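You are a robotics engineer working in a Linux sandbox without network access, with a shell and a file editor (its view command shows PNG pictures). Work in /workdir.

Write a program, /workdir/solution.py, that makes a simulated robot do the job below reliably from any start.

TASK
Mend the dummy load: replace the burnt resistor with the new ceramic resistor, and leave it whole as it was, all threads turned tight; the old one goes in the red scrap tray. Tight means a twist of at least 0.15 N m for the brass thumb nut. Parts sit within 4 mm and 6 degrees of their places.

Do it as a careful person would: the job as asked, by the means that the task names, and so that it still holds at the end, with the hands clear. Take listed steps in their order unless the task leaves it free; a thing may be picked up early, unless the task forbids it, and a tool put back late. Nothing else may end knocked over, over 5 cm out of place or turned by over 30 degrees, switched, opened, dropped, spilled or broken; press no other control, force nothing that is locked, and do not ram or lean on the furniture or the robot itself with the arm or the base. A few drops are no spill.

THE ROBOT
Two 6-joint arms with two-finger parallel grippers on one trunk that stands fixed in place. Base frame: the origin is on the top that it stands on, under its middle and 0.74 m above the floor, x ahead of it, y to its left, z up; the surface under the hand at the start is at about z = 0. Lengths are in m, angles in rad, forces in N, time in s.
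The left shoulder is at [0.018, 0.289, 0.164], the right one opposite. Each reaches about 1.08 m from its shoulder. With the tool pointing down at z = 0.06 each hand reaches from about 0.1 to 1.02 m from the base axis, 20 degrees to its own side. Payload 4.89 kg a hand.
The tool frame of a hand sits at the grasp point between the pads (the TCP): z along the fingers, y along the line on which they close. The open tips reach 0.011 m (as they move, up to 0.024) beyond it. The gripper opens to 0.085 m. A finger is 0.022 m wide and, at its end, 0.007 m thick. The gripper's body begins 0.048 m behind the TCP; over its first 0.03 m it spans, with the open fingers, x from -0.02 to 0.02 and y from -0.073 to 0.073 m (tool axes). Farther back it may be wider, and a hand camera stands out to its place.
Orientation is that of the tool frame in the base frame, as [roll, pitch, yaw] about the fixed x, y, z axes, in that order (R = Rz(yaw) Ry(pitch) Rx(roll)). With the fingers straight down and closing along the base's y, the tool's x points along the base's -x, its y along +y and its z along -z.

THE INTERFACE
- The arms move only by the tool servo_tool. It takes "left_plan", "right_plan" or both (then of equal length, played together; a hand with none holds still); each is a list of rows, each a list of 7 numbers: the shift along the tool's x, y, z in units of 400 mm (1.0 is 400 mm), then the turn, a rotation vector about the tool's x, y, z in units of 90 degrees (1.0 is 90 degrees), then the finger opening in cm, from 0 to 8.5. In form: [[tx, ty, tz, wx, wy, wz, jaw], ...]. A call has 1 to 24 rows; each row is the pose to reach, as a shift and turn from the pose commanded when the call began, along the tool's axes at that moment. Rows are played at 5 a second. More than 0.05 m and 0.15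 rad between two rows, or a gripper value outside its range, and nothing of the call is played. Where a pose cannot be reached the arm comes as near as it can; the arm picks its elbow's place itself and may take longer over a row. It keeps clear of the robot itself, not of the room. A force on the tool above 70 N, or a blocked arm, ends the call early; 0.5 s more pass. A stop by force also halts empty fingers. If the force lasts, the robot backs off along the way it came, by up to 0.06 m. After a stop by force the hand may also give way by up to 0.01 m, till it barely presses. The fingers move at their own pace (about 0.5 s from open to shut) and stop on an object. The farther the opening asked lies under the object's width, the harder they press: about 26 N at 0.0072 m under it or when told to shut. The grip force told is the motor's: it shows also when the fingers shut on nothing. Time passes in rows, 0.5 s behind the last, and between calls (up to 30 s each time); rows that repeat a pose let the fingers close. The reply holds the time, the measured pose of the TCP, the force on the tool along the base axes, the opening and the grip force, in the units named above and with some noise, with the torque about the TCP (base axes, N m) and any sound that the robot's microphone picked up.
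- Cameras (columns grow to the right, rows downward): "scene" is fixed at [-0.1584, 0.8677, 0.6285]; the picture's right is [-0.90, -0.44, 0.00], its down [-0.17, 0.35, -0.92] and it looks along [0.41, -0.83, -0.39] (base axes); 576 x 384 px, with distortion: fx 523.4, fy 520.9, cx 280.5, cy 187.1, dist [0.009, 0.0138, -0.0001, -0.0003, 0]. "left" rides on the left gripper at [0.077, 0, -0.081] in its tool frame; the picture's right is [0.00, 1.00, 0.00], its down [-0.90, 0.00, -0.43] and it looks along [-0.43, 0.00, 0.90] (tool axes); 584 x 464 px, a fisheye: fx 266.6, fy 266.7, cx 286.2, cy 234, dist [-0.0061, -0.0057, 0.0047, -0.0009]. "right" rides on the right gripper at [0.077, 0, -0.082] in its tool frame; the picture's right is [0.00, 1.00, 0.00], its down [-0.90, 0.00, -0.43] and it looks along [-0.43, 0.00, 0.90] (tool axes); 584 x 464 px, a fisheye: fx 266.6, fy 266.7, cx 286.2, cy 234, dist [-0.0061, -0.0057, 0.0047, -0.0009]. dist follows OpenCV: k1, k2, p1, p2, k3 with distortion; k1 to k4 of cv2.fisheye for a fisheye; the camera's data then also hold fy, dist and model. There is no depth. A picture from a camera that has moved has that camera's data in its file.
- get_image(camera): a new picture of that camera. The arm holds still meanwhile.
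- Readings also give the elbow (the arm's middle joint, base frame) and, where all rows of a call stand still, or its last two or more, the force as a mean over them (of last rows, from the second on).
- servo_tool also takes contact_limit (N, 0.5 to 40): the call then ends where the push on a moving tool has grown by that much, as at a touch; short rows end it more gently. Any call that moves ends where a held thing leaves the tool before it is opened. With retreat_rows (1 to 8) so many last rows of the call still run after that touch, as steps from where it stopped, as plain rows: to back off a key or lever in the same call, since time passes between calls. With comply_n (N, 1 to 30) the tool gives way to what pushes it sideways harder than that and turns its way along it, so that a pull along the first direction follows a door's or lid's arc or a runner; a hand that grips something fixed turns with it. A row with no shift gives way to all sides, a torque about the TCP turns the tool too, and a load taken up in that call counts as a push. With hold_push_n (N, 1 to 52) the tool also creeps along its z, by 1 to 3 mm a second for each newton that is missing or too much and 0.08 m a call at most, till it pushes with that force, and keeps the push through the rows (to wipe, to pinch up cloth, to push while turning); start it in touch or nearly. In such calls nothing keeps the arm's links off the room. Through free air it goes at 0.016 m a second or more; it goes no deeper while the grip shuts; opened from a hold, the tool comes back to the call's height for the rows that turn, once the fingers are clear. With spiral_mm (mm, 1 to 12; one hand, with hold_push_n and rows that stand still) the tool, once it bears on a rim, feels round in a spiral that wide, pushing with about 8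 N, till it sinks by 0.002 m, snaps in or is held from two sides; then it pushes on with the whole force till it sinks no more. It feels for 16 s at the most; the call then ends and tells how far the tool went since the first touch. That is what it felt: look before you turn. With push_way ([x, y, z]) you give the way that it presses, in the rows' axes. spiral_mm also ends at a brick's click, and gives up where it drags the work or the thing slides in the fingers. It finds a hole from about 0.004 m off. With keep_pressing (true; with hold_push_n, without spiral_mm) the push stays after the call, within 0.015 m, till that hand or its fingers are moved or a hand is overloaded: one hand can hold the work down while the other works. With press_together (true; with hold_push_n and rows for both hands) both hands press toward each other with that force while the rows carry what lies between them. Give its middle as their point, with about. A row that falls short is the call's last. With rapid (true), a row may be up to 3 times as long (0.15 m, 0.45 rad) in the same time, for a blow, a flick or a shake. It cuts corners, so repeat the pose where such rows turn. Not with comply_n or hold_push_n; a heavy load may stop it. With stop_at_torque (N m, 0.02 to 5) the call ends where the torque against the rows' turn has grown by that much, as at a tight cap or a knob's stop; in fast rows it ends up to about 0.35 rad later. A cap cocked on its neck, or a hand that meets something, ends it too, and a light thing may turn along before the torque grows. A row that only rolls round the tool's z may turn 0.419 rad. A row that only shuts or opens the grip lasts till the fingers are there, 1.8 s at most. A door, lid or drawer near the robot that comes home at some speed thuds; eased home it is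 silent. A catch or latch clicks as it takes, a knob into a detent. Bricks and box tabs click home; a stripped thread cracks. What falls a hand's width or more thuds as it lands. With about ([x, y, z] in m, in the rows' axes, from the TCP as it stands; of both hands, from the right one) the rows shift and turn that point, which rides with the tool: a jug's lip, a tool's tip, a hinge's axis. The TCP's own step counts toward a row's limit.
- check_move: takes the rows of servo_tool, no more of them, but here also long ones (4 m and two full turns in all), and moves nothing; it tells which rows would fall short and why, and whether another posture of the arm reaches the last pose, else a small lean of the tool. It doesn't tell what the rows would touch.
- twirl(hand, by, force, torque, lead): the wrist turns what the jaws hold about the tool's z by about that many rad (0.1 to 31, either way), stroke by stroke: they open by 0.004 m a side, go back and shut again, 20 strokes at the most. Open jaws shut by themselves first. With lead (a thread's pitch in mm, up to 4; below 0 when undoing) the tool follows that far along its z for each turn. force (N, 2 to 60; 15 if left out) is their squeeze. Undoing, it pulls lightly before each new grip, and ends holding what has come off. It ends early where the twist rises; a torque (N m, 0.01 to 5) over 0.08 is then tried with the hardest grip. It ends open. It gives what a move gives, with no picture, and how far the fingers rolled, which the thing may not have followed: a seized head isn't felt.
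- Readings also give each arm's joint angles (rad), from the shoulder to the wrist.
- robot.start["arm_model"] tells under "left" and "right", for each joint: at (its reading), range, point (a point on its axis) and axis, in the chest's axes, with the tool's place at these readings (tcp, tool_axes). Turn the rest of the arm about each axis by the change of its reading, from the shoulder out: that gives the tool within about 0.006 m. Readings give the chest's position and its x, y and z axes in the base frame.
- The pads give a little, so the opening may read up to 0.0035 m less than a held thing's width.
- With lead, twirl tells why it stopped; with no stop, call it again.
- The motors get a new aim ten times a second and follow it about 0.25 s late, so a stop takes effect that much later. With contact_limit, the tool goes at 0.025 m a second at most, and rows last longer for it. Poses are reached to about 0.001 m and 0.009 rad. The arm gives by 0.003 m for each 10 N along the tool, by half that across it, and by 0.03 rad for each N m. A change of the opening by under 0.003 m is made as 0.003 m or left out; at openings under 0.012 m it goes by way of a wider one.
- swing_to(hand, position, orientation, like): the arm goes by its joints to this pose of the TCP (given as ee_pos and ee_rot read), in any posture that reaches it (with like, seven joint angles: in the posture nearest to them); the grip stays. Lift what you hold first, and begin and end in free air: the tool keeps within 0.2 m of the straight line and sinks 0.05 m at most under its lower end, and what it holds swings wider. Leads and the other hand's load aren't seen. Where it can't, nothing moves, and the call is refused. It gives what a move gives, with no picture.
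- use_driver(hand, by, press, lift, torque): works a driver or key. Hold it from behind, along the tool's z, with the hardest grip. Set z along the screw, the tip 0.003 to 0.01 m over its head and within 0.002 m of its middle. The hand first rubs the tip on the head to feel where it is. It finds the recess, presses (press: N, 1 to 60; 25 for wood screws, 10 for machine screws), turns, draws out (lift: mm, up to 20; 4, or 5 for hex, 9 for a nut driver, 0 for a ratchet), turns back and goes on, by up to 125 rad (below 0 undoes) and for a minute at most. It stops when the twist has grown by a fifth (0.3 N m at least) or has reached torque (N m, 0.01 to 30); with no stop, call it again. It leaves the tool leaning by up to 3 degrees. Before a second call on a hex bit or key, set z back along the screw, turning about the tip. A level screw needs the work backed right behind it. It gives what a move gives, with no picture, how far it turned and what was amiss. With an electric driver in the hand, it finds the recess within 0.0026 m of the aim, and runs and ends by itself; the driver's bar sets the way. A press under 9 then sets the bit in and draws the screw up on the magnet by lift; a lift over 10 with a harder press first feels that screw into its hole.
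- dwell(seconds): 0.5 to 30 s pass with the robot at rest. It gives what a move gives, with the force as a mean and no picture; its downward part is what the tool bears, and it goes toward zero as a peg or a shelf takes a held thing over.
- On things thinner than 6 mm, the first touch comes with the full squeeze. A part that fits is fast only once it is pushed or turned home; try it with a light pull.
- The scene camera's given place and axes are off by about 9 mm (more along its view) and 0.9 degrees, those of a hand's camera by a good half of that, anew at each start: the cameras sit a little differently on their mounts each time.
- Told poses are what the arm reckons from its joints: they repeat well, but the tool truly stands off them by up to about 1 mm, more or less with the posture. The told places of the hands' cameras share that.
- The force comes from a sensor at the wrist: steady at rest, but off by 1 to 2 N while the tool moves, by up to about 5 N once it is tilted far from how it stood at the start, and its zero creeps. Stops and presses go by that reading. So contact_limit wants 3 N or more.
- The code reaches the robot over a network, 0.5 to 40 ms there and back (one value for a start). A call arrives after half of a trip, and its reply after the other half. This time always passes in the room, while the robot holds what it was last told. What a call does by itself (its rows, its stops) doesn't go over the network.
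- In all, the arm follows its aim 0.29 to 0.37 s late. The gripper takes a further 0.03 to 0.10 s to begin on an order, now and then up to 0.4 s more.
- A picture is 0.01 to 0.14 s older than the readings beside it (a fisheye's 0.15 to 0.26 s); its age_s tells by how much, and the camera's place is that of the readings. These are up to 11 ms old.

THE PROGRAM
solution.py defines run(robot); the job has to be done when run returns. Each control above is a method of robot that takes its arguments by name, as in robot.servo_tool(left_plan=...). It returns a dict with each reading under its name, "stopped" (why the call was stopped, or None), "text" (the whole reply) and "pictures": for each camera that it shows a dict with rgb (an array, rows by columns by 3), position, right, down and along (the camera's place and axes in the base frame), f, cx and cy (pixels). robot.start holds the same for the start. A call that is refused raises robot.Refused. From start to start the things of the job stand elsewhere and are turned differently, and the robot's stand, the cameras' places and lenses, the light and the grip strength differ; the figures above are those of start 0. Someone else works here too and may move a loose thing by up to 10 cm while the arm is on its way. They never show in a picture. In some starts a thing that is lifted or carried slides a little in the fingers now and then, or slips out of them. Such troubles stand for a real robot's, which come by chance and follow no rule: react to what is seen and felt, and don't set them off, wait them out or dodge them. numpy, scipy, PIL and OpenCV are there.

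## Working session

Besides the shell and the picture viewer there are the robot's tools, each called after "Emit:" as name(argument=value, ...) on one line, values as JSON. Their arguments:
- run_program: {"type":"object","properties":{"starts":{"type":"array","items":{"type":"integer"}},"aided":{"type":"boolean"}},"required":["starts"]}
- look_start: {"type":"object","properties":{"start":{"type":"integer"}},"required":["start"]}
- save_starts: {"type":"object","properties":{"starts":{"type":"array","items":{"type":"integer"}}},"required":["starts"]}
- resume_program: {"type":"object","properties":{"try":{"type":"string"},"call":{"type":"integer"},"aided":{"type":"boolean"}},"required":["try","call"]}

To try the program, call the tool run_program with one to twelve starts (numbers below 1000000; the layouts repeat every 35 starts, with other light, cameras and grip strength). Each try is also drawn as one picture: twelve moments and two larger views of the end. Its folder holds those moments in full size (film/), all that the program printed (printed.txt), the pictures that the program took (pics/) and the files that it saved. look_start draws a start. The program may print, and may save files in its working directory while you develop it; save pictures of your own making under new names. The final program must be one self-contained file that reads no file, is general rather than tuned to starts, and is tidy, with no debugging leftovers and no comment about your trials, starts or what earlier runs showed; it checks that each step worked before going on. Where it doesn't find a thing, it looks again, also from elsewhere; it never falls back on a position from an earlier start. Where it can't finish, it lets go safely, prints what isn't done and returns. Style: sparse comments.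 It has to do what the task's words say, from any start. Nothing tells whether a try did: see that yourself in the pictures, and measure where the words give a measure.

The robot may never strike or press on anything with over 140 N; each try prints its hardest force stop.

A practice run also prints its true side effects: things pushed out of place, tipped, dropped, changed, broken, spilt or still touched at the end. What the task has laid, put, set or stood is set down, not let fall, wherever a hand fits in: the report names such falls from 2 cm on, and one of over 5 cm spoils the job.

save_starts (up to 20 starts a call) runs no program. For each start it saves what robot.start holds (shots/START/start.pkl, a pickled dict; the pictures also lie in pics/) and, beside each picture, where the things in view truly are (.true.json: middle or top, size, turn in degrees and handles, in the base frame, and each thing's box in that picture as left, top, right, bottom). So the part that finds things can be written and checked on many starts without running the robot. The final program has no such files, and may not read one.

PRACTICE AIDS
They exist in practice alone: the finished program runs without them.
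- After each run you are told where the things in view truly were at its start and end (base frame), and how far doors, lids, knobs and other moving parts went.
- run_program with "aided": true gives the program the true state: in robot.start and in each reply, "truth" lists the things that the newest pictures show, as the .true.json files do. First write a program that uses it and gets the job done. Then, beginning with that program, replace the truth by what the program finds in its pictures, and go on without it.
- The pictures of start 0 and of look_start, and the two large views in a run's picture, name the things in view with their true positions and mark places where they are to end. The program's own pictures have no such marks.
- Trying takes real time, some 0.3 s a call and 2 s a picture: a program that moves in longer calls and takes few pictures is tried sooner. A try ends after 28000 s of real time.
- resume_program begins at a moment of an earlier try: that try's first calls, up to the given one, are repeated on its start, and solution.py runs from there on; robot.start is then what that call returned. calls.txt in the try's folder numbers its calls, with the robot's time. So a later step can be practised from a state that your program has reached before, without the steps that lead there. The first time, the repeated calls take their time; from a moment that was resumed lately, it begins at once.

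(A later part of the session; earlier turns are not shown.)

```bash
cd /workdir && cat dev/p1_vision.py
```

```text
"""Mend the dummy load with the right hand, guided by that hand's camera and force sensor."""
from collections import namedtuple
from contextlib import suppress
from functools import lru_cache, partial
from itertools import chain, islice, product

import cv2
import numpy as np
from scipy.optimize import least_squares
from scipy.spatial.transform import Rotation

HAND, IDLE_HAND = 'right', 'left'
FLIP = np.array([-1.0, 1.0, -1.0])      # tool axes to hand axes: z up, the camera on the -x side
SHOULDER = np.array([0.018, -0.289])
CAMERA_BACK = 0.077
WRIST_RANGE = 2.88

BOARD_Z = 0.01
BOARD_TINT = np.array([-0.37, -0.16])   # log(R/G), log(B/G)
STUDS = (-0.064, 0.064)
POCKETS = (-0.038, 0.0, 0.038)
STUD_TOP = 0.078
TRAY_FLOOR = 0.004
THREAD = 0.006
PITCH = 0.001
NUT_HEAD = 0.01
TIGHT, TIGHT_ENOUGH = 0.24, 0.19
LOOK_HEIGHT = 0.125
SPARE_OPENING = 0.012
EMPTY = 0.005
DRAG = 0.035
CELL = 0.004
ATTEMPTS = 7
WIDEST_HOLD = 0.07

RED, YELLOW, LIGHT = (1, -1, 0), (1, 0, -1), (0.33, 0.34, 0.33)
AXES = np.eye(3)
UP = AXES[2]
X, Y, Z, ROLL, TILT, YAW = range(6)
FLAT = (X, Y, YAW)

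# A way to hold a part: the hand's pose in the part's axes, the width held, and the part's pose when it is put down.
Hold = namedtuple('Hold', 'grasp width stance')


class Setback(Exception):
    """A step went wrong and may be tried again."""


def frame(x=0.0, y=0.0, z=0.0, roll=0.0, tilt=0.0, yaw=0.0):
    pose = np.eye(4)
    pose[:3, :3] = Rotation.from_euler('xyz', [roll, tilt, yaw]).as_matrix()
    pose[:3, 3] = x, y, z
    return pose


def placed(axes, point):
    pose = np.eye(4)
    pose[:3, :3], pose[:3, 3] = axes, point
    return pose


def numbers(pose):
    return np.r_[pose[:3, 3], Rotation.from_matrix(pose[:3, :3]).as_euler('xyz')]


def between(first, second):
    return np.linalg.inv(first) @ second


def carry(pose, points):
    return np.asarray(points, float) @ pose[:3, :3].T + pose[:3, 3]


def heading(pose):
    return np.arctan2(pose[1, 0], pose[0, 0])


def lean(pose):
    return np.arccos(np.clip(pose[2, 2], -1, 1))


def level(pose, z=None):
    return frame(*pose[:2, 3], pose[2, 3] if z is None else z, yaw=heading(pose))


def turned_near(pose, yaw, period=np.pi):
    """The same place, turned by whole periods to the heading nearest to yaw."""
    return pose @ frame(yaw=yaw + wrap(heading(pose) - yaw, period) - heading(pose))


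def turn_between(first, second):
    return Rotation.from_matrix(between(first, second)[:3, :3]).magnitude()


def unit(vector):
    return vector / np.linalg.norm(vector)


def apart(first, second):
    return np.linalg.norm(first[:2, 3] - second[:2, 3])


def wrap(angle, period=2 * np.pi):
    return (angle + period / 2) % period - period / 2


def ramp(value, low, high):
    return np.clip((value - low) / (high - low), 0, 1)


def lattice(xs, ys, z):
    return np.stack(np.broadcast_arrays(np.asarray(xs)[:, None], np.asarray(ys)[None, :], z), -1)


def finger_reach(opening):
    return np.interp(opening, [0.025, 0.04, 0.056, 0.07, 0.085], [0.0235, 0.0225, 0.02, 0.017, 0.011])


# An edge sample is a row of six vectors: point, tangent, way out, two face normals, colour weights.
def edge_rows(points, *vectors):
    return np.stack(np.broadcast_arrays(points, *[np.asarray(v, float) for v in vectors]), 1)


def box_edges(box, colour, step=0.002):
    middle, half, rows = np.array(box[:3]), np.array(box[3:]), []
    for k in range(3):
        i, j = (k + 1) % 3, (k + 2) % 3
        count = max(1, int(2 * half[k] / step) - 1)
        line = middle + np.outer((np.arange(count) - (count - 1) / 2) * step, AXES[k])
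        for a in (AXES[i], -AXES[i]):
            for b in (AXES[j], -AXES[j]):
                rows.append(edge_rows(line + (a + b) * half, AXES[k], a + b, a, b, colour))
    return np.vstack(rows)


def rectangle_edges(middle, half, colour, sense=1, step=0.002):
    """A level rectangle that is always seen from above; sense -1 makes it a hole."""
    rows = []
    for k in range(2):
        count = max(1, int(2 * half[k] / step - 0.5))
        line = middle + np.outer((np.arange(count) - (count - 1) / 2) * step, AXES[k])
        for way in (AXES[1 - k], -AXES[1 - k]):
            rows.append(edge_rows(line + way * half[1 - k], AXES[k], sense * way, UP, -UP, colour))
    return np.vstack(rows)


def circle(count):
    angle = np.arange(count) * 2 * np.pi / count
    return np.stack([np.cos(angle), np.sin(angle), 0 * angle], 1)


def circle_edges(x, radius, colour, sense=1):
    radial = circle(int(radius * 5000) + 5)
    return edge_rows(radial * radius + [x, 0, 0], np.cross(UP, radial), sense * radial, UP, -UP, colour)


def drum_edges(radius, half, colour):
    radial = circle(24)
    along = np.cross(UP, radial)
    rims = [edge_rows(radial * radius + way * half, along, radial + way, radial, way, colour) for way in (UP, -UP)]
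    sides = [edge_rows(radial * radius + UP * z, UP, radial, radial + along / 7.6, radial - along / 7.6, colour)
             for z in (-0.6 * half, 0, 0.6 * half)]
    return np.vstack(rims + sides)


class Part:
    """A thing's model. Its origin is the middle of its top face; the fingers close along its y."""

    def __init__(self, name, size, tint, outline=RED, marks=(), free=(X, Y, Z, YAW),
                 seat=0.0, entry=0.0, grip=0.012, home=(0.0, 0.0), boxes=()):
        self.name, self.size, self.tint, self.free = name, np.array(size), tint, free
        self.round = YAW not in free
        self.box = np.r_[0, 0, -size[2] / 2, self.size / 2]
        self.boxes = np.array(boxes or [self.box])
        self.edges = np.vstack(([box_edges(self.box, outline)] if outline else []) + list(marks))
        self.seat = seat        # the height of its top in the load
        self.entry = entry      # how far over the seat the studs or the pocket begin to guide it
        self.grip = grip        # the height of the grasp point over its top
        self.home = home        # where it is best put by, in the load's axes
        self.hold = Hold(frame(z=grip), size[Y], frame(z=size[Z]))
        if self.round:
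            self.middle, self.shape = -UP * NUT_HEAD / 2, drum_edges(size[X] / 2, NUT_HEAD / 2, YELLOW)
            self.hull = np.vstack([self.shape[:, 0] + self.middle, circle(8) * 0.006 - UP * size[Z]])
        else:
            self.middle, self.shape = self.box[:3], box_edges(np.r_[0, 0, 0, self.size / 2], RED, sum(size) / 28)
            self.hull = np.vstack([self.shape[:, 0], list(product(*zip(-self.box[3:], self.box[3:])))]) + self.middle

    def bottom(self, pose):
        return carry(pose, self.hull)[:, Z].min()

    def top(self, pose):
        return carry(pose, self.hull)[:, Z].max()

    def centre(self, pose):
        return pose @ frame(*self.middle)

    def twins(self, pose):
        """The poses in which the part has the same outline."""
        steps = 4 if abs(self.size[X] - self.size[Z]) < 0.002 else 2
        return [self.centre(pose) @ frame(tilt=2 * np.pi * k / steps) @ frame(*-self.middle, yaw=yaw)
                for k in range(steps) for yaw in (0, np.pi)]

    def stance(self, up, closing):
        """The pose in which it stands over the origin with one axis up and another along y."""
        pose = placed([np.cross(closing, up), closing, up], 0) @ frame(*-self.middle)
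        return frame(z=-self.bottom(pose)) @ pose

    def turns_to_right(self, up):
        """How many quarter turns in the fingers it takes to stand it upright."""
        if abs(up[Z]) > 0.7:
            return 0 if up[Z] > 0 else 2
        return 1 if abs(unit(np.cross(UP, up))) @ self.size < WIDEST_HOLD else 2


NUT_RIM = circle_edges(0, 0.0123, YELLOW)
SLOTS = np.vstack([rectangle_edges((0.008 * k - 0.044, y, 0), (0.0015, 0.007), LIGHT, -1, 0.003)
                   for k in range(12) for y in (-0.015, 0.015)])
NUTS = [Part(f'{which} thumb nut', (0.0245, 0.0245, 0.014), 'brass', None,
             [NUT_RIM, circle_edges(0, 0.003, (0.6, 0.4, 0), -1)], (X, Y, Z), seat=0.076, entry=0.01, home=home)
        for which, home in (('right', (-0.064, 0.108)), ('left', (0.064, 0.108)))]
NUT = NUTS[0]
HOOD = Part('hood', (0.158, 0.056, 0.03), 'pale', RED, [SLOTS] + [circle_edges(x, 0.004, LIGHT, -1) for x in STUDS],
            range(6), seat=0.062, entry=0.018, grip=0.0, home=(0.185, 0.0))
BAR = Part('clamp bar', (0.144, 0.016, 0.009), 'orange', RED, [circle_edges(x, 0.00375, RED, -1) for x in STUDS],
           (X, Y, Z, TILT, YAW), seat=0.058, entry=0.029, grip=0.017, home=(0.0, -0.095))
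RESISTOR = Part('new resistor', (0.016, 0.04, 0.017), 'pale', (1, -0.6, 0), seat=0.049, entry=0.005, home=(-0.15, 0))
BURNT = Part('burnt resistor', (0.016, 0.04, 0.017), 'brown', (0.5, -1, 0), seat=0.049, entry=0.005, home=(-0.15, 0))
SOUND = Part('sound resistor', RESISTOR.size, 'pale')
TRAY = Part('scrap tray', (0.076, 0.086, 0.024), 'red', boxes=[
    wall for k in (-1, 1) for wall in ((0.036 * k, 0, -0.012, 0.002, 0.043, 0.012),
                                       (0, 0.041 * k, -0.012, 0.038, 0.002, 0.012))])
SINK = Part('dummy load', (0.17, 0.096, 0.032), 'solid', seat=0.032, boxes=[
    (0, 0, -0.016, 0.085, 0.048, 0.016), (0, 0, 0.002, 0.05, 0.024, 0.0025),
    *[(x, 0, 0.023, 0.003, 0.003, 0.023) for x in STUDS]])
SOCKET = Part('socket', (0.208, 0.026, 0.024), 'pale', seat=0.032)

# The load's origin lies on the board under its middle, with x through the studs.
FRAMES = np.vstack([rectangle_edges((x, 0, 0.0367), (0.0113, 0.0234), (1, 0.3, -1)) for x in POCKETS])


def crosses(eye, points, boxes):
    """Tells for each point whether a box lies between it and the eye."""
    if len(boxes) == 0:
        return np.zeros(len(points), bool)
    boxes = np.asarray(boxes, float)[None]
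    way = (points - eye)[:, None] + 1e-12
    low, high = (boxes[..., :3] - boxes[..., 3:] - eye) / way, (boxes[..., :3] + boxes[..., 3:] - eye) / way
    enter, leave = np.minimum(low, high).max(2), np.maximum(low, high).min(2)
    return ((enter < leave) & (enter < 1)).any(1)


class Camera:
    """What is learnt about the hand camera: its offset on the mount and its colour balance."""

    def __init__(self):
        self.lever = None       # from the grasp point to the camera, in the camera's axes
        self.offset = np.eye(4)
        self.gain = np.ones(3, np.float32)

    def balance(self, view):
        rgb = view.smooth[view.tint('board') > 0.5] / self.gain
        if len(rgb) > 3000:
            red, blue = np.exp(BOARD_TINT - np.median(np.log(rgb[:, ::2] / rgb[:, 1:2]), 0))
            self.gain = np.array([red, 1, blue], np.float32) * 100 / np.median(rgb[:, 1])


class View:
    """One fisheye picture with the hand's pose and opening."""

    def __init__(self, picture, camera, hand, opening):
        self.picture, self.camera, self.hand, self.opening = picture, camera, hand, opening
        self.rgb = picture['rgb'].astype(np.float32) * camera.gain
        self.smooth = cv2.GaussianBlur(self.rgb, (0, 0), 0.9)
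        left, _, right = np.linalg.svd(np.array([picture[k] for k in ('right', 'down', 'along')]).T)
        axes, self.mount = left @ right, np.eye(4)
        if camera.lever is None:
            camera.lever = (picture['position'] - hand[:3, 3]) @ axes
        self.mount[:3, :3], self.mount[:3, 3] = axes, hand[:3, 3] + axes @ camera.lever

    @property
    def eye(self):
        return (self.mount @ self.camera.offset)[:3, 3]

    def project(self, points):
        pose, lens = self.mount @ self.camera.offset, self.picture
        local = (points - pose[:3, 3]) @ pose[:3, :3]
        radius = np.hypot(local[..., 0], local[..., 1]) + 1e-12
        angle = np.arctan2(radius, local[..., 2])
        scale = angle * np.polyval(np.r_[np.asarray(lens['dist'])[::-1], 1], angle ** 2) / radius
        return local[..., :2] * scale[..., None] * [lens['f'], lens['fy']] + [lens['cx'], lens['cy']]

    def sees(self, points):
        pixel, lens = self.project(points), self.picture
        inside = (pixel > 4).all(-1) & (pixel < np.array(self.rgb.shape[1::-1]) - 5).all(-1)
        inside &= np.linalg.norm(pixel - [lens['cx'], lens['cy']], axis=-1) < 1.05 * lens['f']
        half, tip = self.opening / 2 - 0.001, finger_reach(self.opening) + 0.002
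        fingers = [(0, side * (half + 0.05), 0.05 - tip, 0.013, 0.05, 0.05) for side in (-1, 1)]
        to_hand = np.linalg.inv(self.hand)
        hidden = crosses(carry(to_hand, self.eye), carry(to_hand, points).reshape(-1, 3),
                         fingers + [(0, 0, 0.08, 0.025, 0.1, 0.035)])
        return inside & ~hidden.reshape(inside.shape)

    def sample(self, image, points):
        pixel = self.project(points).astype(np.float32)
        return cv2.remap(image, pixel[..., 0], pixel[..., 1], cv2.INTER_LINEAR)

    def tint(self, name):
        """How well each pixel fits a colour, from 0 to 1."""
        rgb = self.smooth + 2
        red, blue, light = np.log(rgb[..., 0] / rgb[..., 1]), np.log(rgb[..., 2] / rgb[..., 1]), rgb[..., 1]
        return {
            'board': lambda: ramp(red, -0.23, -0.31) * ramp(blue, 0.02, -0.04) * ramp(light, 15, 25),
            'green': lambda: ramp(red, -0.1, -0.18) * ramp(light, 12, 22),
            'brass': lambda: ramp(red, 0.48, 0.38) * ramp(red, -0.08, 0.02) * np.maximum(
                ramp(blue, -0.36, -0.56), ramp(blue, -0.06, -0.14) * ramp(self.smooth[..., 0] / self.camera.gain[0], 230, 248)),
            'orange': lambda: ramp(red, 0.25, 0.4) * ramp(red + 2 * blue, 0.4, 0.2),
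            'red': lambda: ramp(red, 0.4, 0.6) * ramp(red + 2 * blue, 0.2, 0.4),
            'pale': lambda: ramp(abs(red), 0.17, 0.11) * ramp(abs(blue), 0.25, 0.15) * ramp(light, 36, 54),
            'brown': lambda: (ramp(red - blue, -0.02, 0.06) * ramp(red, -0.12, -0.02) * ramp(red, 0.4, 0.3)
                              * ramp(blue, -0.36, -0.26) * ramp(light, 100, 80)),
            'solid': lambda: 1 - self.tint('green'),
        }[name]().astype(np.float32)

    def find_edges(self, edges, pose, reach, blinds=()):
        """Looks across each visible edge for the steepest step in its colour, within reach pixels."""
        eye = carry(np.linalg.inv(pose), self.eye)
        facing = np.einsum('nkj,nj->nk', edges[:, 3:5], eye - edges[:, 0]) > 0
        edges = edges[facing[:, 0] != facing[:, 1]]
        edges = edges[self.sees(carry(pose, edges[:, 0])) & ~crosses(eye, edges[:, 0], blinds)]
        if len(edges) == 0:
            return np.zeros((0, 3)), np.zeros((0, 2)), np.zeros((0, 2)), np.zeros(0, bool)
        pixel, ahead, out = (self.project(carry(pose, edges[:, 0] + 1e-4 * way))
                             for way in (0, edges[:, 1], edges[:, 2]))
        along = (ahead - pixel) / (np.linalg.norm(ahead - pixel, axis=1, keepdims=True) + 1e-12)
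        normal = along[:, ::-1] * [1, -1]
        normal *= np.sign(((out - pixel) * normal).sum(1, keepdims=True))
        steps = np.arange(-reach - 1.5, reach + 1.6, 0.5)
        profile = 0
        for aside in (-1, 0, 1):
            spots = ((pixel + aside * along)[:, None] + steps[:, None] * normal[:, None]).astype(np.float32)
            colours = cv2.remap(self.rgb, spots[..., 0], spots[..., 1], cv2.INTER_CUBIC)
            profile = profile + np.einsum('nsc,nc->ns', colours, edges[:, 5]) / 3
        drop = profile[:, :-4] + profile[:, 1:-3] - profile[:, 3:-1] - profile[:, 4:]
        best, rows = drop[:, 1:-1].argmax(1) + 1, np.arange(len(edges))
        before, peak, after = (drop[rows, best + k] for k in (-1, 0, 1))
        shift = steps[best + 2] + 0.25 * np.clip((before - after) / (before - 2 * peak + after - 1e-6), -2, 2)
        return edges[:, 0], pixel + shift[:, None] * normal, normal, peak > 12


def fit(views, edges, pose, free=FLAT, reaches=(5, 3, 2, 1.5), blinds=(), calibrate=False):
    """Moves the pose along its free axes till the edges lie on the pictures; gives it and the share that does."""
    camera, free, share = views[0].camera, list(free), 0.0
    for reach in reaches:
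        found = [view.find_edges(edges, pose, reach, blinds) for view in views]
        if sum(strong.sum() for *_, strong in found) < 12:
            return pose, 0.0
        offset = camera.offset

        def moved(values):
            change = np.zeros(6)
            change[free] = values[1:len(free) + 1]
            if calibrate:
                camera.offset = offset @ frame(*values[-6:])
            return pose @ frame(*change)

        def misses(values):
            trial = moved(values)
            gaps = [((view.project(carry(trial, points)) - pixel) * normal).sum(1)[strong]
                    for view, (points, pixel, normal, strong) in zip(views, found)]
            return np.r_[np.concatenate(gaps) + 1000 * values[0], 2000 * values[0], 20 * values[1:]]

        result = least_squares(misses, np.zeros(1 + len(free) + 6 * calibrate), loss='cauchy',
                               f_scale=reach / 4, x_scale='jac', max_nfev=15)
        pose = moved(result.x)
        share = (abs(result.fun[:-len(result.x)]) < 0.9).sum() / sum(len(points) for points, *_ in found)
    return pose, share


def mean_over(image, mask):
    return cv2.filter2D(image, -1, (mask / mask.sum()).astype(np.float32))


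def candidates(view, part, z, ground='green', cell=0.002):
    """Poses at height z where the part's colour fills its outline, with the ground around it; best first."""
    size = part.size
    xs, ys = (np.arange(-reach, reach, cell) + middle for reach, middle in zip((0.3, 0.46), view.eye))
    points = lattice(xs, ys, z)
    seen = view.sees(points)
    own = view.sample(view.tint(part.tint), points) * seen
    around = view.sample(view.tint(ground), points) * seen if ground else 1 - own
    span = int((np.hypot(*size[:2]) / 2 + 0.016) / cell)
    grid = lattice(*[np.arange(-span, span + 1) * cell] * 2, 0.0)
    best, turn = np.full(own.shape, -1.0), np.zeros(own.shape)
    for yaw in [0.0] if part.round else np.linspace(0, np.pi, 36, endpoint=False):
        local = abs(carry(frame(yaw=-yaw), grid)[..., :2])
        beyond = local - size[:2] / 2
        gap = np.linalg.norm(local, axis=-1) - size[0] / 2 if part.round else beyond.max(-1)
        ring, ends = (gap > 0.003) & (gap < 0.012), beyond[..., 0] > beyond[..., 1]
        score = mean_over(own, ramp(gap, 0, -cell)) * np.minimum(mean_over(around, ring & ends),
                                                                 mean_over(around, ring & ~ends))
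        turn[score > best] = yaw
        best = np.maximum(best, score)
    found = []
    while len(found) < 5 and best.max() > 0.3:
        i, j = np.unravel_index(best.argmax(), best.shape)
        found.append((frame(xs[i], ys[j], z, yaw=turn[i, j]), best[i, j]))
        best[np.hypot(*(points[..., :2] - points[i, j, :2]).transpose(2, 0, 1)) < max(size[:2]) * 0.8] = 0
    return found


def calibrate(views, hood):
    """Finds the camera's offset and the hood's pose together: first by the nuts, then by the slots."""
    camera, sightings = views[0].camera, []
    for view in views:
        nuts = [pose for pose, _ in candidates(view, NUT, hood[2, 3] + 0.011, None)]
        for x in STUDS:
            stud = hood @ frame(x, 0, 0.011)
            near = [nut for nut in nuts if apart(nut, stud) < 0.03]
            rim = carry(stud, circle(8) * 0.018)
            if near and view.sees(rim).all():
                sightings.append((view, np.array([x, 0, 0.011]), view.project(near[0][:3, 3])))
    if len(sightings) < 6:
        return hood, 0.0
    offset = camera.offset

    def misses(values):
        camera.offset = offset @ frame(*values[3:])
        pose = hood @ frame(values[0], values[1], yaw=values[2])
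        return np.concatenate([view.project(carry(pose, point)) - pixel for view, point, pixel in sightings])

    values = least_squares(misses, np.zeros(6), loss='soft_l1', x_scale='jac').x
    camera.offset = offset @ frame(*values[3:])
    hood = hood @ frame(values[0], values[1], yaw=values[2])
    return fit(views, SLOTS, hood, (X, Y, Z, YAW), (4, 3, 3, 2, 1.5, 1.5), calibrate=True)


def imprint(view, pose, margin=(0, 0)):
    """The print on a resistor's top face, with the shading taken out."""
    xs, ys = (np.arange(-half, half + 1) * 0.0004 for half in np.add((9, 37), margin))
    patch = np.log(view.sample(view.rgb.mean(2), carry(pose, lattice(xs, ys, 0.0))) + 5)
    return patch - cv2.GaussianBlur(patch, (0, 0), 4)


def likeness(view, pose, sample, margin):
    return cv2.matchTemplate(imprint(view, pose, margin), sample, cv2.TM_CCOEFF_NORMED).max()


def outline_contrast(views, masks, part, axes, middles, depth):
    """For many poses at once: how well the part's outline has its colour just inside and none just outside."""
    rows, total = part.shape, 0
    for view, mask in zip(views, masks):
        eyes = np.einsum('nji,nj->ni', axes, view.eye - middles)
        facing = np.einsum('mkj,nj->nmk', rows[:, 3:5], eyes) > np.einsum('mkj,mj->mk', rows[:, 3:5], rows[:, 0])
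        length = np.sqrt(1.001 - (eyes @ rows[:, 1].T) ** 2 / (eyes ** 2).sum(1)[:, None])
        weight = length * (facing[..., 0] != facing[..., 1])
        inner, outer = (view.sample(mask, (rows[:, 0] + way * rows[:, 2]) @ axes.transpose(0, 2, 1) + middles[:, None])
                        for way in (-depth, depth))
        total = total + (inner * (1.5 - outer) * weight).sum(1) / (weight.sum(1) + 1e-6) - 0.5
    return total / len(views)


def gaps_to(things, points):
    """How far each point is from the nearest thing; a thing is a pose and a box in its axes."""
    gaps = np.ones(np.shape(points)[:-1])
    for pose, box in things:
        gaps = np.minimum(gaps, (abs((points - pose[:3, 3]) @ pose[:3, :3] - box[:3]) - box[3:]).max(-1))
    return gaps


def locate(views, part, guess, board, rivals):
    """Searches round the guess for the part in any posture, favouring flat ones; gives its pose and a score."""
    rng, count = np.random.default_rng(0), 800
    masks = [cv2.morphologyEx(view.tint(part.tint), cv2.MORPH_CLOSE, np.ones((5, 5))) for view in views]
    cells = np.vstack([lattice(*(np.arange(-0.04, 0.04, 0.002) + middle for middle in guess[:2, 3]), board + z)
                       for z in np.arange(-0.006, 0.09, 0.002)])
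    filled = np.mean([view.sample(cv2.GaussianBlur(mask, (0, 0), 300 * part.size.min()), cells)
                      for view, mask in zip(views, masks)], 0).astype(float)
    chance = (filled ** 8 * (gaps_to(rivals, cells) > 0) + 1e-12).ravel()
    middles = cells.reshape(-1, 3)[rng.choice(len(chance), count, p=chance / chance.sum())]
    flat = np.ones(count, bool)
    axes = (Rotation.from_rotvec(np.outer(rng.uniform(0, 7, count), UP))
            * Rotation.create_group('O')[rng.integers(0, 24, count)]).as_matrix()
    levers = np.hypot(np.roll(part.size, 1), np.roll(part.size, 2)) / 2

    def merit(axes, middles):
        gap = middles[:, Z] + (axes[:, Z] @ part.shape[:, 0].T).min(1) - board
        unlikely = 0.05 * ramp(abs(gap), 0.003, 0.008) + ramp(gap, -0.012, -0.03) + (gaps_to(rivals, middles) < 0)
        return outline_contrast(views, soft, part, axes, middles, depth) - unlikely

    depths = np.geomspace(part.size.min() / 3, 0.001, 5)
    for count, depth, rounds in zip((100, 60, 30, 12, 4), depths, (25, 35, 50, 60, 75)):
        soft = [cv2.GaussianBlur(mask, (0, 0), 700 * depth) for mask in masks]
        scores = merit(axes, middles)
        order = np.argsort(-scores)
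        kept = order[flat[order]][:count]
        order = np.r_[kept, order[:count]]
        axes, middles, scores, flat = axes[order], middles[order], scores[order], np.arange(len(order)) < len(kept)
        for _ in range(rounds):
            shape = (len(order), 6)
            change = rng.normal(size=shape) * (rng.random(shape) < 0.5) * rng.uniform(0, 1.5 * depth, (len(order), 1))
            turn = change[:, 3:] / levers * np.where(flat[:, None], axes[:, Z].round(), 1)
            trial = axes @ Rotation.from_rotvec(turn).as_matrix(), middles + change[:, :3] * [1, 1, 2]
            merits = merit(*trial)
            better = merits > scores
            axes[better], middles[better], scores[better] = trial[0][better], trial[1][better], merits[better]
    best = (scores + 0.2 * flat).argmax()
    return placed(axes[best], middles[best]) @ frame(*-part.middle), scores[best]


def evidence(views, part, pose, board, label):
    """How much speaks for the part's top face being where this pose has it; 0.6 where nothing can be told."""
    if part not in (HOOD, RESISTOR, *NUTS):
        return pose[Z, Z]
    if part.round and abs(pose[Z, Z]) < 0.75:
        collar = carry(pose, circle(8) * 0.0035 - UP * (NUT_HEAD + 0.003))[None]
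        return np.mean([view.sample(view.tint(part.tint), collar) for view in views])
    if pose[Z, Z] < 0.75:
        return 0.6
    if part is RESISTOR:
        return max(likeness(view, pose, label, (6, 8)) for view in views)
    if part is HOOD:
        return max(fit(views, SLOTS, pose @ frame(x), range(6))[1] for x in (0, -0.004))
    rim = fit(views, NUT_RIM, pose, part.free)[0]
    return float(abs(rim[Z, 3] - board - NUT_HEAD) > 0.002)
```

```bash
cd /workdir && sed -n 1,470p dev/p2_job.py
```

```text
@lru_cache(None)
def gripper_points(opening):
    """Points on the outside of the fingers, the gripper's body and its camera, in hand axes."""
    tip, half = finger_reach(opening), opening / 2
    points = [lattice(np.linspace(-0.1, -0.04, 5), np.linspace(-0.02, 0.02, 4), 0.058),
              lattice([-0.02, 0, 0.02], np.linspace(-0.04, 0.04, 7), 0.048)]
    for height in np.arange(0, 0.081, 0.008):
        thick = np.interp(height, [0.018, 0.03, 0.045, 0.075], [0.008, 0.018, 0.033, 0.05])
        wide = np.interp(height, [0.025, 0.06], [0.011, 0.02])
        ys = np.linspace(half, min(half + thick, 0.073), 4)
        points.append(lattice(np.linspace(-wide, wide, 5), np.r_[ys, -ys], height - tip))
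    return np.vstack([grid.reshape(-1, 3) for grid in points])


def wrist_points(hand):
    """The middles of the wrist's housings."""
    column = carry(hand, np.outer([0.12, 0.18, 0.242], UP))
    across = frame(yaw=wrist_middle(column[-1]))[:3, Y]
    bend = column[-1] + 0.1 * unit(np.cross(hand[:3, Z], across))
    return np.vstack([column, bend, bend - 0.127 * across])


def lowest(hand, opening):
    return (gripper_points(opening) @ hand[Z, :3]).min() + hand[Z, 3]


def way_out(hand):
    """The steepest way up between the pads."""
    return unit(UP - hand[:3, Y] * hand[Z, Y])


def wrist_middle(point):
    return np.arctan2(*(np.asarray(point[:2]) - SHOULDER)[::-1])


def hand_goal(pose):
    goal, middle = numbers(pose), wrist_middle(pose[:2, 3])
    goal[YAW] = middle + wrap(goal[YAW] - middle)
    return goal


def raised(goal, height, way=UP):
    return np.asarray(goal) + np.r_[height * way, 0, 0, 0]


def strain(hand):
    """How awkward the hand's lean is; it leans best with its camera up."""
    return lean(hand) ** 2 * (2 if hand[Z, X] > 0.01 else 1) + 2 * hand[Z, Y] ** 2


def closing_axes(part, pose):
    """The lines in the part's axes along which it can be gripped, each with its width there."""
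    if part.round:
        level_line = np.arctan2(pose[Z, X], -pose[Z, Y]) if abs(pose[Z, Z]) < 0.99 else 0.0
        lines = [(line, part.size[Y]) for line in carry(frame(yaw=level_line), circle(12))]
        lines += [(way * UP, part.size[Z]) for way in (1, -1)]
    else:
        lines = [(way * axis, width) for axis, width in zip(AXES, part.size) for way in (1, -1)]
    return [(line, width) for line, width in lines if width < WIDEST_HOLD and abs(pose[Z, :3] @ line) < 0.65]


def holds(part, pose, floor):
    """All ways to take a part that lies anyhow and to put it down flat again, each with its cost."""
    pad_points = [(0, 0.007), (0, 0.004), (0, 0.002), (0.005, 0.005), (-0.005, 0.005), (0.007, 0.003), (-0.007, 0.003)]
    pad_points += [(0, -0.002)] * int(part.size.min() > 0.015)
    length = AXES[part.size.argmax()] * (part.size.max() / 2 - 0.012)
    for closing, width in closing_axes(part, pose):
        ahead = unit(np.cross(closing, pose[Z, :3]))
        upright = np.c_[ahead, closing, np.cross(ahead, closing)]
        first = AXES[X] if abs(closing[Z]) > 0.5 else UP
        ups = [way * axis for axis in (first, np.cross(first, closing)) for way in (1, -1)]
        stances = [part.stance(up, closing) for up in ups]
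        stances = [stance for stance in stances if part.top(stance) < 6 * part.size.min()]
        shifts = (0,) if part.round or abs(length @ closing) > 0 else (0, 0.5, -0.5, 1, -1)
        for shift, tilt, (aside, deep) in product(shifts, np.radians(np.arange(-60, 61, 15)), pad_points):
            grasp = placed(upright, part.middle + shift * length) @ frame(tilt=tilt)
            grasp = grasp @ placed(AXES, (-aside, 0, finger_reach(width) - deep))
            if lowest(pose @ grasp, width) < floor + 0.001:
                continue
            cost = strain(pose @ grasp) + 0.5 * abs(shift) + 60 * (0.007 - deep) + 20 * abs(aside)
            for stance in stances:
                if lean(stance @ grasp) < 1.2 and lowest(stance @ grasp, width) > 0.0005:
                    yield cost + strain(stance @ grasp), Hold(grasp, width, stance)


class Arm:
    """One arm. Goals are (x, y, z, roll, tilt, yaw) of the hand; yaw counts whole turns of the wrist."""

    def __init__(self, robot, side):
        self.robot, self.side = robot, side
        self.read(robot.start)
        self.aim, self.jaw = self.at.copy(), min(self.opening, 0.085)

    def read(self, reply):
        def get(name):
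            return np.array(reply[f'{self.side}_{name}'], float)

        self.pose = frame(*get('ee_pos'), *get('ee_rot')) @ np.diag([*FLIP, 1])
        self.force, self.twist, self.opening = get('ft_force'), float(get('moment')[2]), float(get('opening'))
        joints = get('joint angles') * (1 if self.side == 'right' else -1)
        self.at, self.wrist = numbers(self.pose), joints[6]
        self.at[YAW] = joints[0] - joints[6] + wrap(self.at[YAW] - joints[0] + joints[6])

    def plan(self, steps):
        rows = [np.r_[shift * FLIP / 0.4, turn * FLIP / (np.pi / 2), 100 * self.jaw].tolist() for shift, turn in steps]
        return {f'{self.side}_plan': rows}

    def steps_to(self, goals):
        shifts = [between(frame(*self.aim), frame(*goal)) for goal in goals]
        return [(shift[:3, 3], Rotation.from_matrix(shift[:3, :3]).as_rotvec()) for shift in shifts]

    def reaches(self, goals):
        if abs(goals[-1][YAW] - wrist_middle(goals[-1])) > WRIST_RANGE:
            return False
        path = [self.aim]
        for goal in goals:
            path += list(np.linspace(path[-1], goal, int(abs(goal[YAW] - path[-1][YAW]) / 1.5) + 2)[1:])
        return 'fall short' not in self.robot.check_move(**self.plan(self.steps_to(path[1:])))['text']

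    def play(self, steps, **options):
        """Tells whether the rows ended at the force or torque asked for; any other stop is a setback."""
        reply = self.robot.servo_tool(**self.plan(steps), **options)
        self.read(reply)
        stop = reply['stopped'] or ('out of reach' if 'out of reach' in reply['text'] else '')
        if stop and 'asked' not in stop:
            self.aim = self.at.copy()
            raise Setback(stop)
        return bool(stop)

    def move(self, goal, jaw=None, step=0.045, still=0, **options):
        """Goes straight to the goal; tells whether a touch ended the move."""
        self.jaw = self.jaw if jaw is None else min(jaw, 0.085)
        start, change = self.aim, np.asarray(goal, float) - self.aim
        count = max(1, int(np.ceil(max(np.linalg.norm(change[:3]) / step, np.linalg.norm(change[3:]) / 0.14))))
        path = [start + change * min(k / count, 1) for k in range(1, count + still + 1)]
        for piece in np.array_split(path, (len(path) + 19) // 20):
            if self.play(self.steps_to(piece), **options):
                weight = change * [1, 1, 1, 1e-3, 1e-3, 1e-3]
                self.aim = start + change * np.clip((self.at - start) @ weight / (change @ weight + 1e-12), 0, 1)
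                return True
            self.aim = piece[-1]
        return False

    def rise(self, height, **options):
        return self.move(raised(self.aim, height), **options)

    def settle(self, goal, tolerance, lever=0.0):
        """The joints stick and slip, so the hand comes in afresh till it rests near enough to the goal."""
        for attempt in range(12):
            miss = goal - self.at
            if np.hypot(*miss[:2]) + lever * abs(miss[YAW]) < tolerance * (1 + attempt / 16):
                return
            target = self.aim + 0.35 * miss
            self.play(self.steps_to([target + [0.002, -0.001, 0.002, 0, 0, 0.15 * lever], target]))
            self.aim = target

    def spin(self, angle, lead=0.0, pace=0.41, **options):
        """Rolls the hand about its own axis, rising by lead for each turn to the left; tells of a torque stop."""
        count = int(np.ceil(abs(angle) / pace)) or 1
        angles = angle * np.arange(1, count + 1) / count
        stopped = self.play([(UP * a * lead / (2 * np.pi), UP * a) for a in angles], **options)
        end = frame(*self.aim) @ frame(z=angle * lead / (2 * np.pi), yaw=angle)
        self.aim = self.at.copy() if stopped else numbers(end)
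        self.aim[YAW] = self.at[YAW] + wrap(self.aim[YAW] - self.at[YAW])
        return stopped

    def grip(self, jaw):
        self.move(self.aim, jaw, still=1)
        return self.opening

    def wait(self, seconds=0.5):
        self.read(self.robot.dwell(seconds=seconds))


class Job:
    def __init__(self, robot):
        self.robot, self.arm, self.camera = robot, Arm(robot, HAND), Camera()
        self.board = BOARD_Z
        self.load = self.bench = None       # the load's pose now, and as first seen
        self.places = {SINK: 0.0, SOCKET: 0.0, HOOD: 0.0, BAR: 0.0, **dict(zip(NUTS, STUDS))}
        self.fitted = {SINK, SOCKET, HOOD, BAR, BURNT, *NUTS}
        self.lying = {}                     # the last known poses of loose things
        self.turns = dict.fromkeys(NUTS, 0.0)
        self.held = self.inside = None      # the part in the fingers and its pose there
        self.carrying = None                # how it is held, once it has been lifted
        self.hood_play = np.eye(4)          # how far the hood sits off the middle of its place
        self.label = self.own_label = None

    # What is known of the bench

    def seat(self, part):
        return self.load @ frame(self.places[part], 0, part.seat)

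    def sound_resistors(self):
        return [self.load @ frame(x, 0, RESISTOR.seat) for x in POCKETS if x != self.places.get(BURNT)]

    def on_load(self, pose):
        return (abs(between(self.load, pose)[:2, 3]) < [0.104, 0.05]).all()

    def on_bench(self, pose):
        x, y = between(self.bench, pose)[:2, 3]
        return abs(x) < 0.45 and -0.16 < y < 0.26

    def on_board(self, part, pose):
        return abs(part.bottom(pose) - self.board) < 0.004

    def things(self, part, tint=None):
        """The boxes of all known things but the part, or of those of one colour."""
        known = [(other, self.seat(other)) for other in self.places if other in self.fitted]
        known += [(SOUND, pose) for pose in self.sound_resistors()] + list(self.lying.items())
        return [(pose, box) for other, pose in known if other is not part and tint in (None, other.tint)
                for box in other.boxes]

    def rivals(self, part):
        """The known things that could be mistaken for the part."""
        return [] if part is HOOD else self.things(part, part.tint)

    def clearance(self, hand, opening, things):
        """The least gap between the hand and the things or the leaflet that leans behind the board."""
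        def gap(points):
            leaflet = carry(np.linalg.inv(self.bench), points) @ [0, 0.89, 0.45] + 0.14
            return min(gaps_to(things, points).min(), leaflet.min())

        wrist = wrist_points(hand)
        return min(gap(carry(hand, gripper_points(opening))), min(gap(wrist), wrist[:, Z].min() - self.board) - 0.05)

    def has_room(self, part, pose, hold, spare, margin):
        """Tells whether the open hand can come to the part, and go, without touching it or anything else."""
        things = self.things(part) + [(pose, part.box - [0, 0, 0, 0.004, 0.004, 0.004])]
        hand = pose @ hold.grasp
        ways = [way_out(hand) * min(height, 0.03) + UP * max(height - 0.03, 0) for height in (0, 0.015, 0.03, 0.06)]
        return all(self.clearance(placed(AXES, way) @ hand, hold.width + spare, things) > margin for way in ways)

    # Moving and looking

    def route(self, goal):
        """Waypoints to over the goal: up, upright, across, and leaning as the goal does."""
        arm, hang = self.arm, 0.03
        if self.held and max(lean(self.inside), lean(arm.pose), lean(frame(*goal))) > 0.1:
            hang = max(hang, np.linalg.norm(carry(self.inside, self.held.hull), axis=1).max())
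        tops = [part.top(pose) for part, pose in self.lying.items() if part is not self.held]
        height = max([self.board + STUD_TOP] + tops) + 0.017 + hang
        start, end = (raised(pose, max(height - pose[Z], 0)) for pose in (arm.aim, goal))
        upright, near, points = [1, 1, 1, 0, 0, 1], [0.01, 0.01, 0.01, 0.05, 0.05, 0.05], [arm.aim]
        for point in (start, start * upright, end * upright):
            if all((abs(point - other) > near).any() for other in (points[-1], end)):
                points.append(point)
        return points[1:] + [end]

    def reaches(self, goal):
        return self.arm.reaches(self.route(goal) + [goal])

    def travel(self, goal, jaw=None):
        arm, route = self.arm, self.route(goal)
        for point in route:
            rising = np.linalg.norm((point - arm.aim)[:2]) < 0.001 and point is not route[-1]
            arm.move(point, None if rising else jaw, 0.025 if self.held or rising else 0.045)
        if (abs(arm.aim - arm.at) > [0.0015, 0.0015, 0.002, 0.015, 0.015, 0.015]).any():
            arm.aim = arm.at.copy()
            arm.move(route[-1])

    def picture(self):
        self.arm.wait()
        picture = self.robot.get_image(camera=HAND)['pictures'][HAND]
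        return View(picture, self.camera, self.arm.pose, self.arm.opening)

    def look_from(self, goal):
        self.travel(goal, None if self.held else 0.085)
        return self.picture()

    def look_down(self, pose, back=0.0, aside=0.0):
        """A picture with the camera straight over the pose, or so far off it; None if the hand cannot get there."""
        for share, turn in product((1, 0.6), (0, -2.5, -1.2)):
            camera = frame(*pose[:2, 3], self.board + LOOK_HEIGHT, yaw=heading(self.load) + turn)
            hand = camera @ frame(CAMERA_BACK - share * back, share * aside)
            if self.clearance(hand, 0.085, []) > 0.005 and self.reaches(hand_goal(hand)):
                return self.look_from(hand_goal(hand))
        return None

    def look_over(self, pose):
        view = self.look_down(pose)
        if view is None:
            raise Setback('a place cannot be looked at from above')
        return view

    def surveys(self):
        x, y = (0.33, 0.08) if self.bench is None else self.bench[:2, 3]
        for dx, dy, z, yaw in ((0.04, 0, 0.29, 0), (0.02, -0.2, 0.27, 0), (0.02, 0.2, 0.27, 0),
                               (-0.04, 0, 0.27, 1.5), (0.08, 0, 0.35, 0)):
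            goal = np.array([x + dx, y + dy, self.board + z, 0, 0, yaw])
            if self.reaches(goal):
                yield self.look_from(goal)

    # Finding things

    def find_load(self):
        for view in self.surveys():
            self.camera.balance(view)
            view = View(view.picture, self.camera, view.hand, view.opening)
            nuts = [pose for pose, score in candidates(view, NUT, self.board + NUT.seat, None) if score > 0.5]
            for hood, _ in candidates(view, HOOD, self.board + HOOD.seat, None):
                if all(any(apart(nut, hood @ frame(x)) < 0.015 for nut in nuts) for x in STUDS):
                    if self.calibrate_on(turned_near(hood, wrist_middle(hood[:2, 3]) + 0.5)):
                        return
        raise Setback('the dummy load was not found')

    def calibrate_on(self, hood):
        views = [self.look_from(hand_goal(hood @ frame(yaw=turn * np.pi / 2) @ frame(ahead, 0, height, tilt=tilt)))
                 for turn, ahead, height, tilt in ((-1, 0.05, 0.095, 0.35), (-1, 0.06, 0.065, 0), (-1, 0, 0.065, -0.45),
                                                   (1, 0.06, 0.065, 0), (0, 0, 0.065, 0), (0, 0.07, 0.065, 0))]
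        hood, share = calibrate(views, hood)
        if share < 0.7:
            self.camera.offset = np.eye(4)
            return False
        self.load = self.bench = hood @ frame(z=-HOOD.seat)
        self.board = self.load[2, 3]
        return True

    def measure_load(self, view, guess):
        """The load's pose near the guess, by its hood or else by its pockets; None if it is not there."""
        if HOOD in self.fitted:
            inside = frame(z=HOOD.seat) @ self.hood_play
            hood, share = max((fit([view], HOOD.edges, guess @ inside @ frame(x)) for x in (0, -0.008, 0.008)),
                              key=lambda item: item[1])
            return hood @ np.linalg.inv(inside) if share > 0.5 else None
        blinds = [RESISTOR.box + [x, 0, RESISTOR.seat, 0, 0, 0] for x in POCKETS]
        blinds += [BAR.box + [0, 0, BAR.seat, 0, 0, 0]] * (BAR in self.fitted)
        load, share = fit([view], FRAMES, guess, reaches=(8, 5, 3, 2, 1.5), blinds=blinds)
        return load if share > 0.65 else None

    def track_load(self):
        """Measures the load's place anew from above, and searches for it if it has gone."""
        for guess in chain([self.load], self.search(SINK)):
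            guess = turned_near(level(guess, self.board), heading(self.load))
            view = self.look_down(guess)
            load = view and self.measure_load(view, guess)
            if load is not None:
                self.load = load
                return view
        raise Setback('the dummy load was lost from sight')

    def sightings(self, view, part):
        """Rough poses of what looks like the part, on the bench or on the load; the best first."""
        found, rivals = [], self.rivals(part)
        for rest in (0,) if part in (SINK, TRAY) else (0, SINK.seat + 0.01, HOOD.seat):
            for pose, score in candidates(view, part, self.board + rest + part.size[Z], None):
                column = np.linspace(level(pose, self.board)[:3, 3], pose[:3, 3], 12)
                if self.on_bench(pose) and gaps_to(rivals, column).min() > 0.003:
                    if part is SINK or self.on_load(pose) == (rest > 0):
                        found.append((pose, score))
        return [pose for pose, _ in sorted(found, key=lambda item: -item[1])[:3]]

    def search(self, part):
        for view in self.surveys():
            yield from self.sightings(view, part)

    def inspect(self, part, guess):
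        """The pose of the part if it lies near the guess, from pictures taken round it; else None."""
        views = [self.look_down(guess, *offset) for offset in ((0.02, 0.1), (0.09, 0), (0.02, -0.1), (0, 0))]
        views = [view for view in views if view]
        if len(views) < 2:
            return None
        pose, score = locate(views, part, guess, self.board, self.rivals(part))
        self.note(f'located {part.name} {score:.2f}', pose)
        if score < 0.35 or not self.on_bench(pose):
            return None
        pose = min(part.twins(pose), key=partial(turn_between, self.lying.get(part, pose)))
        pose = max(part.twins(pose), key=lambda twin: evidence(views, part, twin, self.board, self.label))
        if self.on_board(part, pose):
            pose = frame(z=self.board - part.bottom(pose)) @ pose
        if lean(pose) < 0.01:
            fine, share = fit(views[-1:], part.edges, pose, (X, Y) if part.round else FLAT, (3, 2, 1.5))
            pose = fine if share > 0.5 else pose
        self.note('posture', pose)
        return pose

    def find(self, part):
        """Looks for a loose part where it was last known to be, then all over the bench."""
        guesses, tried = [], []
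        if part in self.lying:
            last = part.centre(self.lying[part])
            view = self.look_down(last)
            near = [pose for pose in self.sightings(view, part) if apart(pose, last) < 0.15] if view else []
            guesses = near + [last]
        for guess in chain(guesses, self.search(part)):
            if all(apart(guess, other) > 0.025 for other in tried):
                tried.append(guess)
                pose = self.inspect(part, guess)
                if pose is not None:
                    self.lying[part] = pose
                    return pose
        raise Setback(f'the {part.name} was not found')

    def find_on_stud(self, nut):
        """Where the top of a nut on its stud is."""
        for _ in range(2):
            guess = self.seat(nut) @ frame(z=np.clip(self.turns[nut] * PITCH, 0, THREAD))
            view = self.look_over(guess)
            for pose, _ in candidates(view, nut, guess[Z, 3], None):
                if apart(pose, guess) < 0.008:
                    pose, share = fit([view], NUT_RIM, pose, (X, Y), (8, 5, 3, 2))
                    if share > 0.6:
                        return pose[:3, 3].copy()
            self.track_load()
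        if self.turns[nut] * PITCH > THREAD - PITCH:
            self.fitted.discard(nut)
        raise Setback(f'the {nut.name} is not on its stud')

    def bare_board(self, part):
        """A grid on the board in the bench's axes, and how much bare board there is round each of its points."""
        view = next(self.surveys())
        for other in {RESISTOR, TRAY} - self.fitted - {part}:
            for pose, score in candidates(view, other, self.board + other.size[Z])[:1]:
                if score > 0.5 and self.on_bench(pose) and not self.on_load(pose):
                    self.lying.setdefault(other, pose)
        grid = lattice(np.arange(-0.32, 0.32, CELL), np.arange(-0.2, 0.2, CELL), 0.0)
        points = carry(self.bench, grid)
        bare = (view.sample(cv2.GaussianBlur(view.tint('board'), (0, 0), 1.5), points) > 0.5) & view.sees(points)
        return grid, cv2.distanceTransform(np.pad(bare, 1).astype(np.uint8), cv2.DIST_L2, 5)[1:-1, 1:-1] * CELL

    def spots(self, part, hold, grid, room):
        """Poses on bare board with room for the part and the hand, the nearest to the part's home first."""
        yaws, costs = np.arange(-5, 7) * np.pi / 6, []
        for yaw in yaws:
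            cells = np.round(carry(frame(yaw=yaw) @ hold.stance, part.hull)[:, 1::-1] / CELL).astype(np.int32)
            span = abs(cells).max()
            footprint = cv2.fillConvexPoly(np.zeros((2 * span + 1,) * 2, np.uint8), cv2.convexHull(cells + span), 1)
            free = cv2.erode(room, footprint)[::2, ::2]
            wrist = (self.bench @ frame(yaw=yaw) @ hold.stance @ hold.grasp)[:2, Z]
            cost = np.linalg.norm(grid[::2, ::2, :2] - part.home, axis=-1) + 8 * np.maximum(0.02 - free, 0)
            costs.append(np.where(free > 0.005, cost + 0.03 * abs(yaw) + 0.2 * wrist @ [-0.5, 0.85], np.inf))
        costs, refused = np.array(costs), []
        for index in np.argsort(costs, axis=None)[:8000]:
            k, i, j = np.unravel_index(index, costs.shape)
            if np.isinf(costs[k, i, j]) or len(refused) > 30:
                return
            pose = self.bench @ frame(*grid[2 * i, 2 * j], yaw=yaws[k]) @ hold.stance
            if all(abs(k - turn) > 1 or apart(pose, other) > 0.04 for turn, other in refused):
                if self.has_room(part, pose, hold, SPARE_OPENING, 0.006):
                    if self.reaches(hand_goal(pose @ hold.grasp)):
                        yield pose
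                    refused.append((k, pose))

    def free_spot(self, part, hold=None):
        for pose in self.spots(part, hold or part.hold, *self.bare_board(part)):
            return pose
        raise Setback(f'there is no room for the {part.name}')

    # Taking and putting

    def close_on(self, part, hand, width, spare=SPARE_OPENING):
        """Brings the open fingers round a part and shuts them."""
        arm, way = self.arm, way_out(frame(*hand))
        self.travel(raised(hand, 0.03, way), width + spare)
        if any(arm.move(goal, step=0.005, contact_limit=5) for goal in (raised(hand, 0.03, way), hand)):
            if arm.at[Z] - hand[Z] > 0.003:
                raise Setback(f'the fingers met something at the {part.name}')
            hand = raised(arm.aim, 0.002, way)
            arm.move(hand)
        arm.settle(hand, 0.0006)
        self.shut_on(part, width, spare)

    def shut_on(self, part, width, spare=SPARE_OPENING):
        if abs(self.arm.grip(0.0) - width) > 0.003:
            self.arm.grip(width + spare)
            raise Setback(f'the {part.name} was not between the fingers')

    def pick_up(self, part, pose, hold=None, spare=SPARE_OPENING):
```

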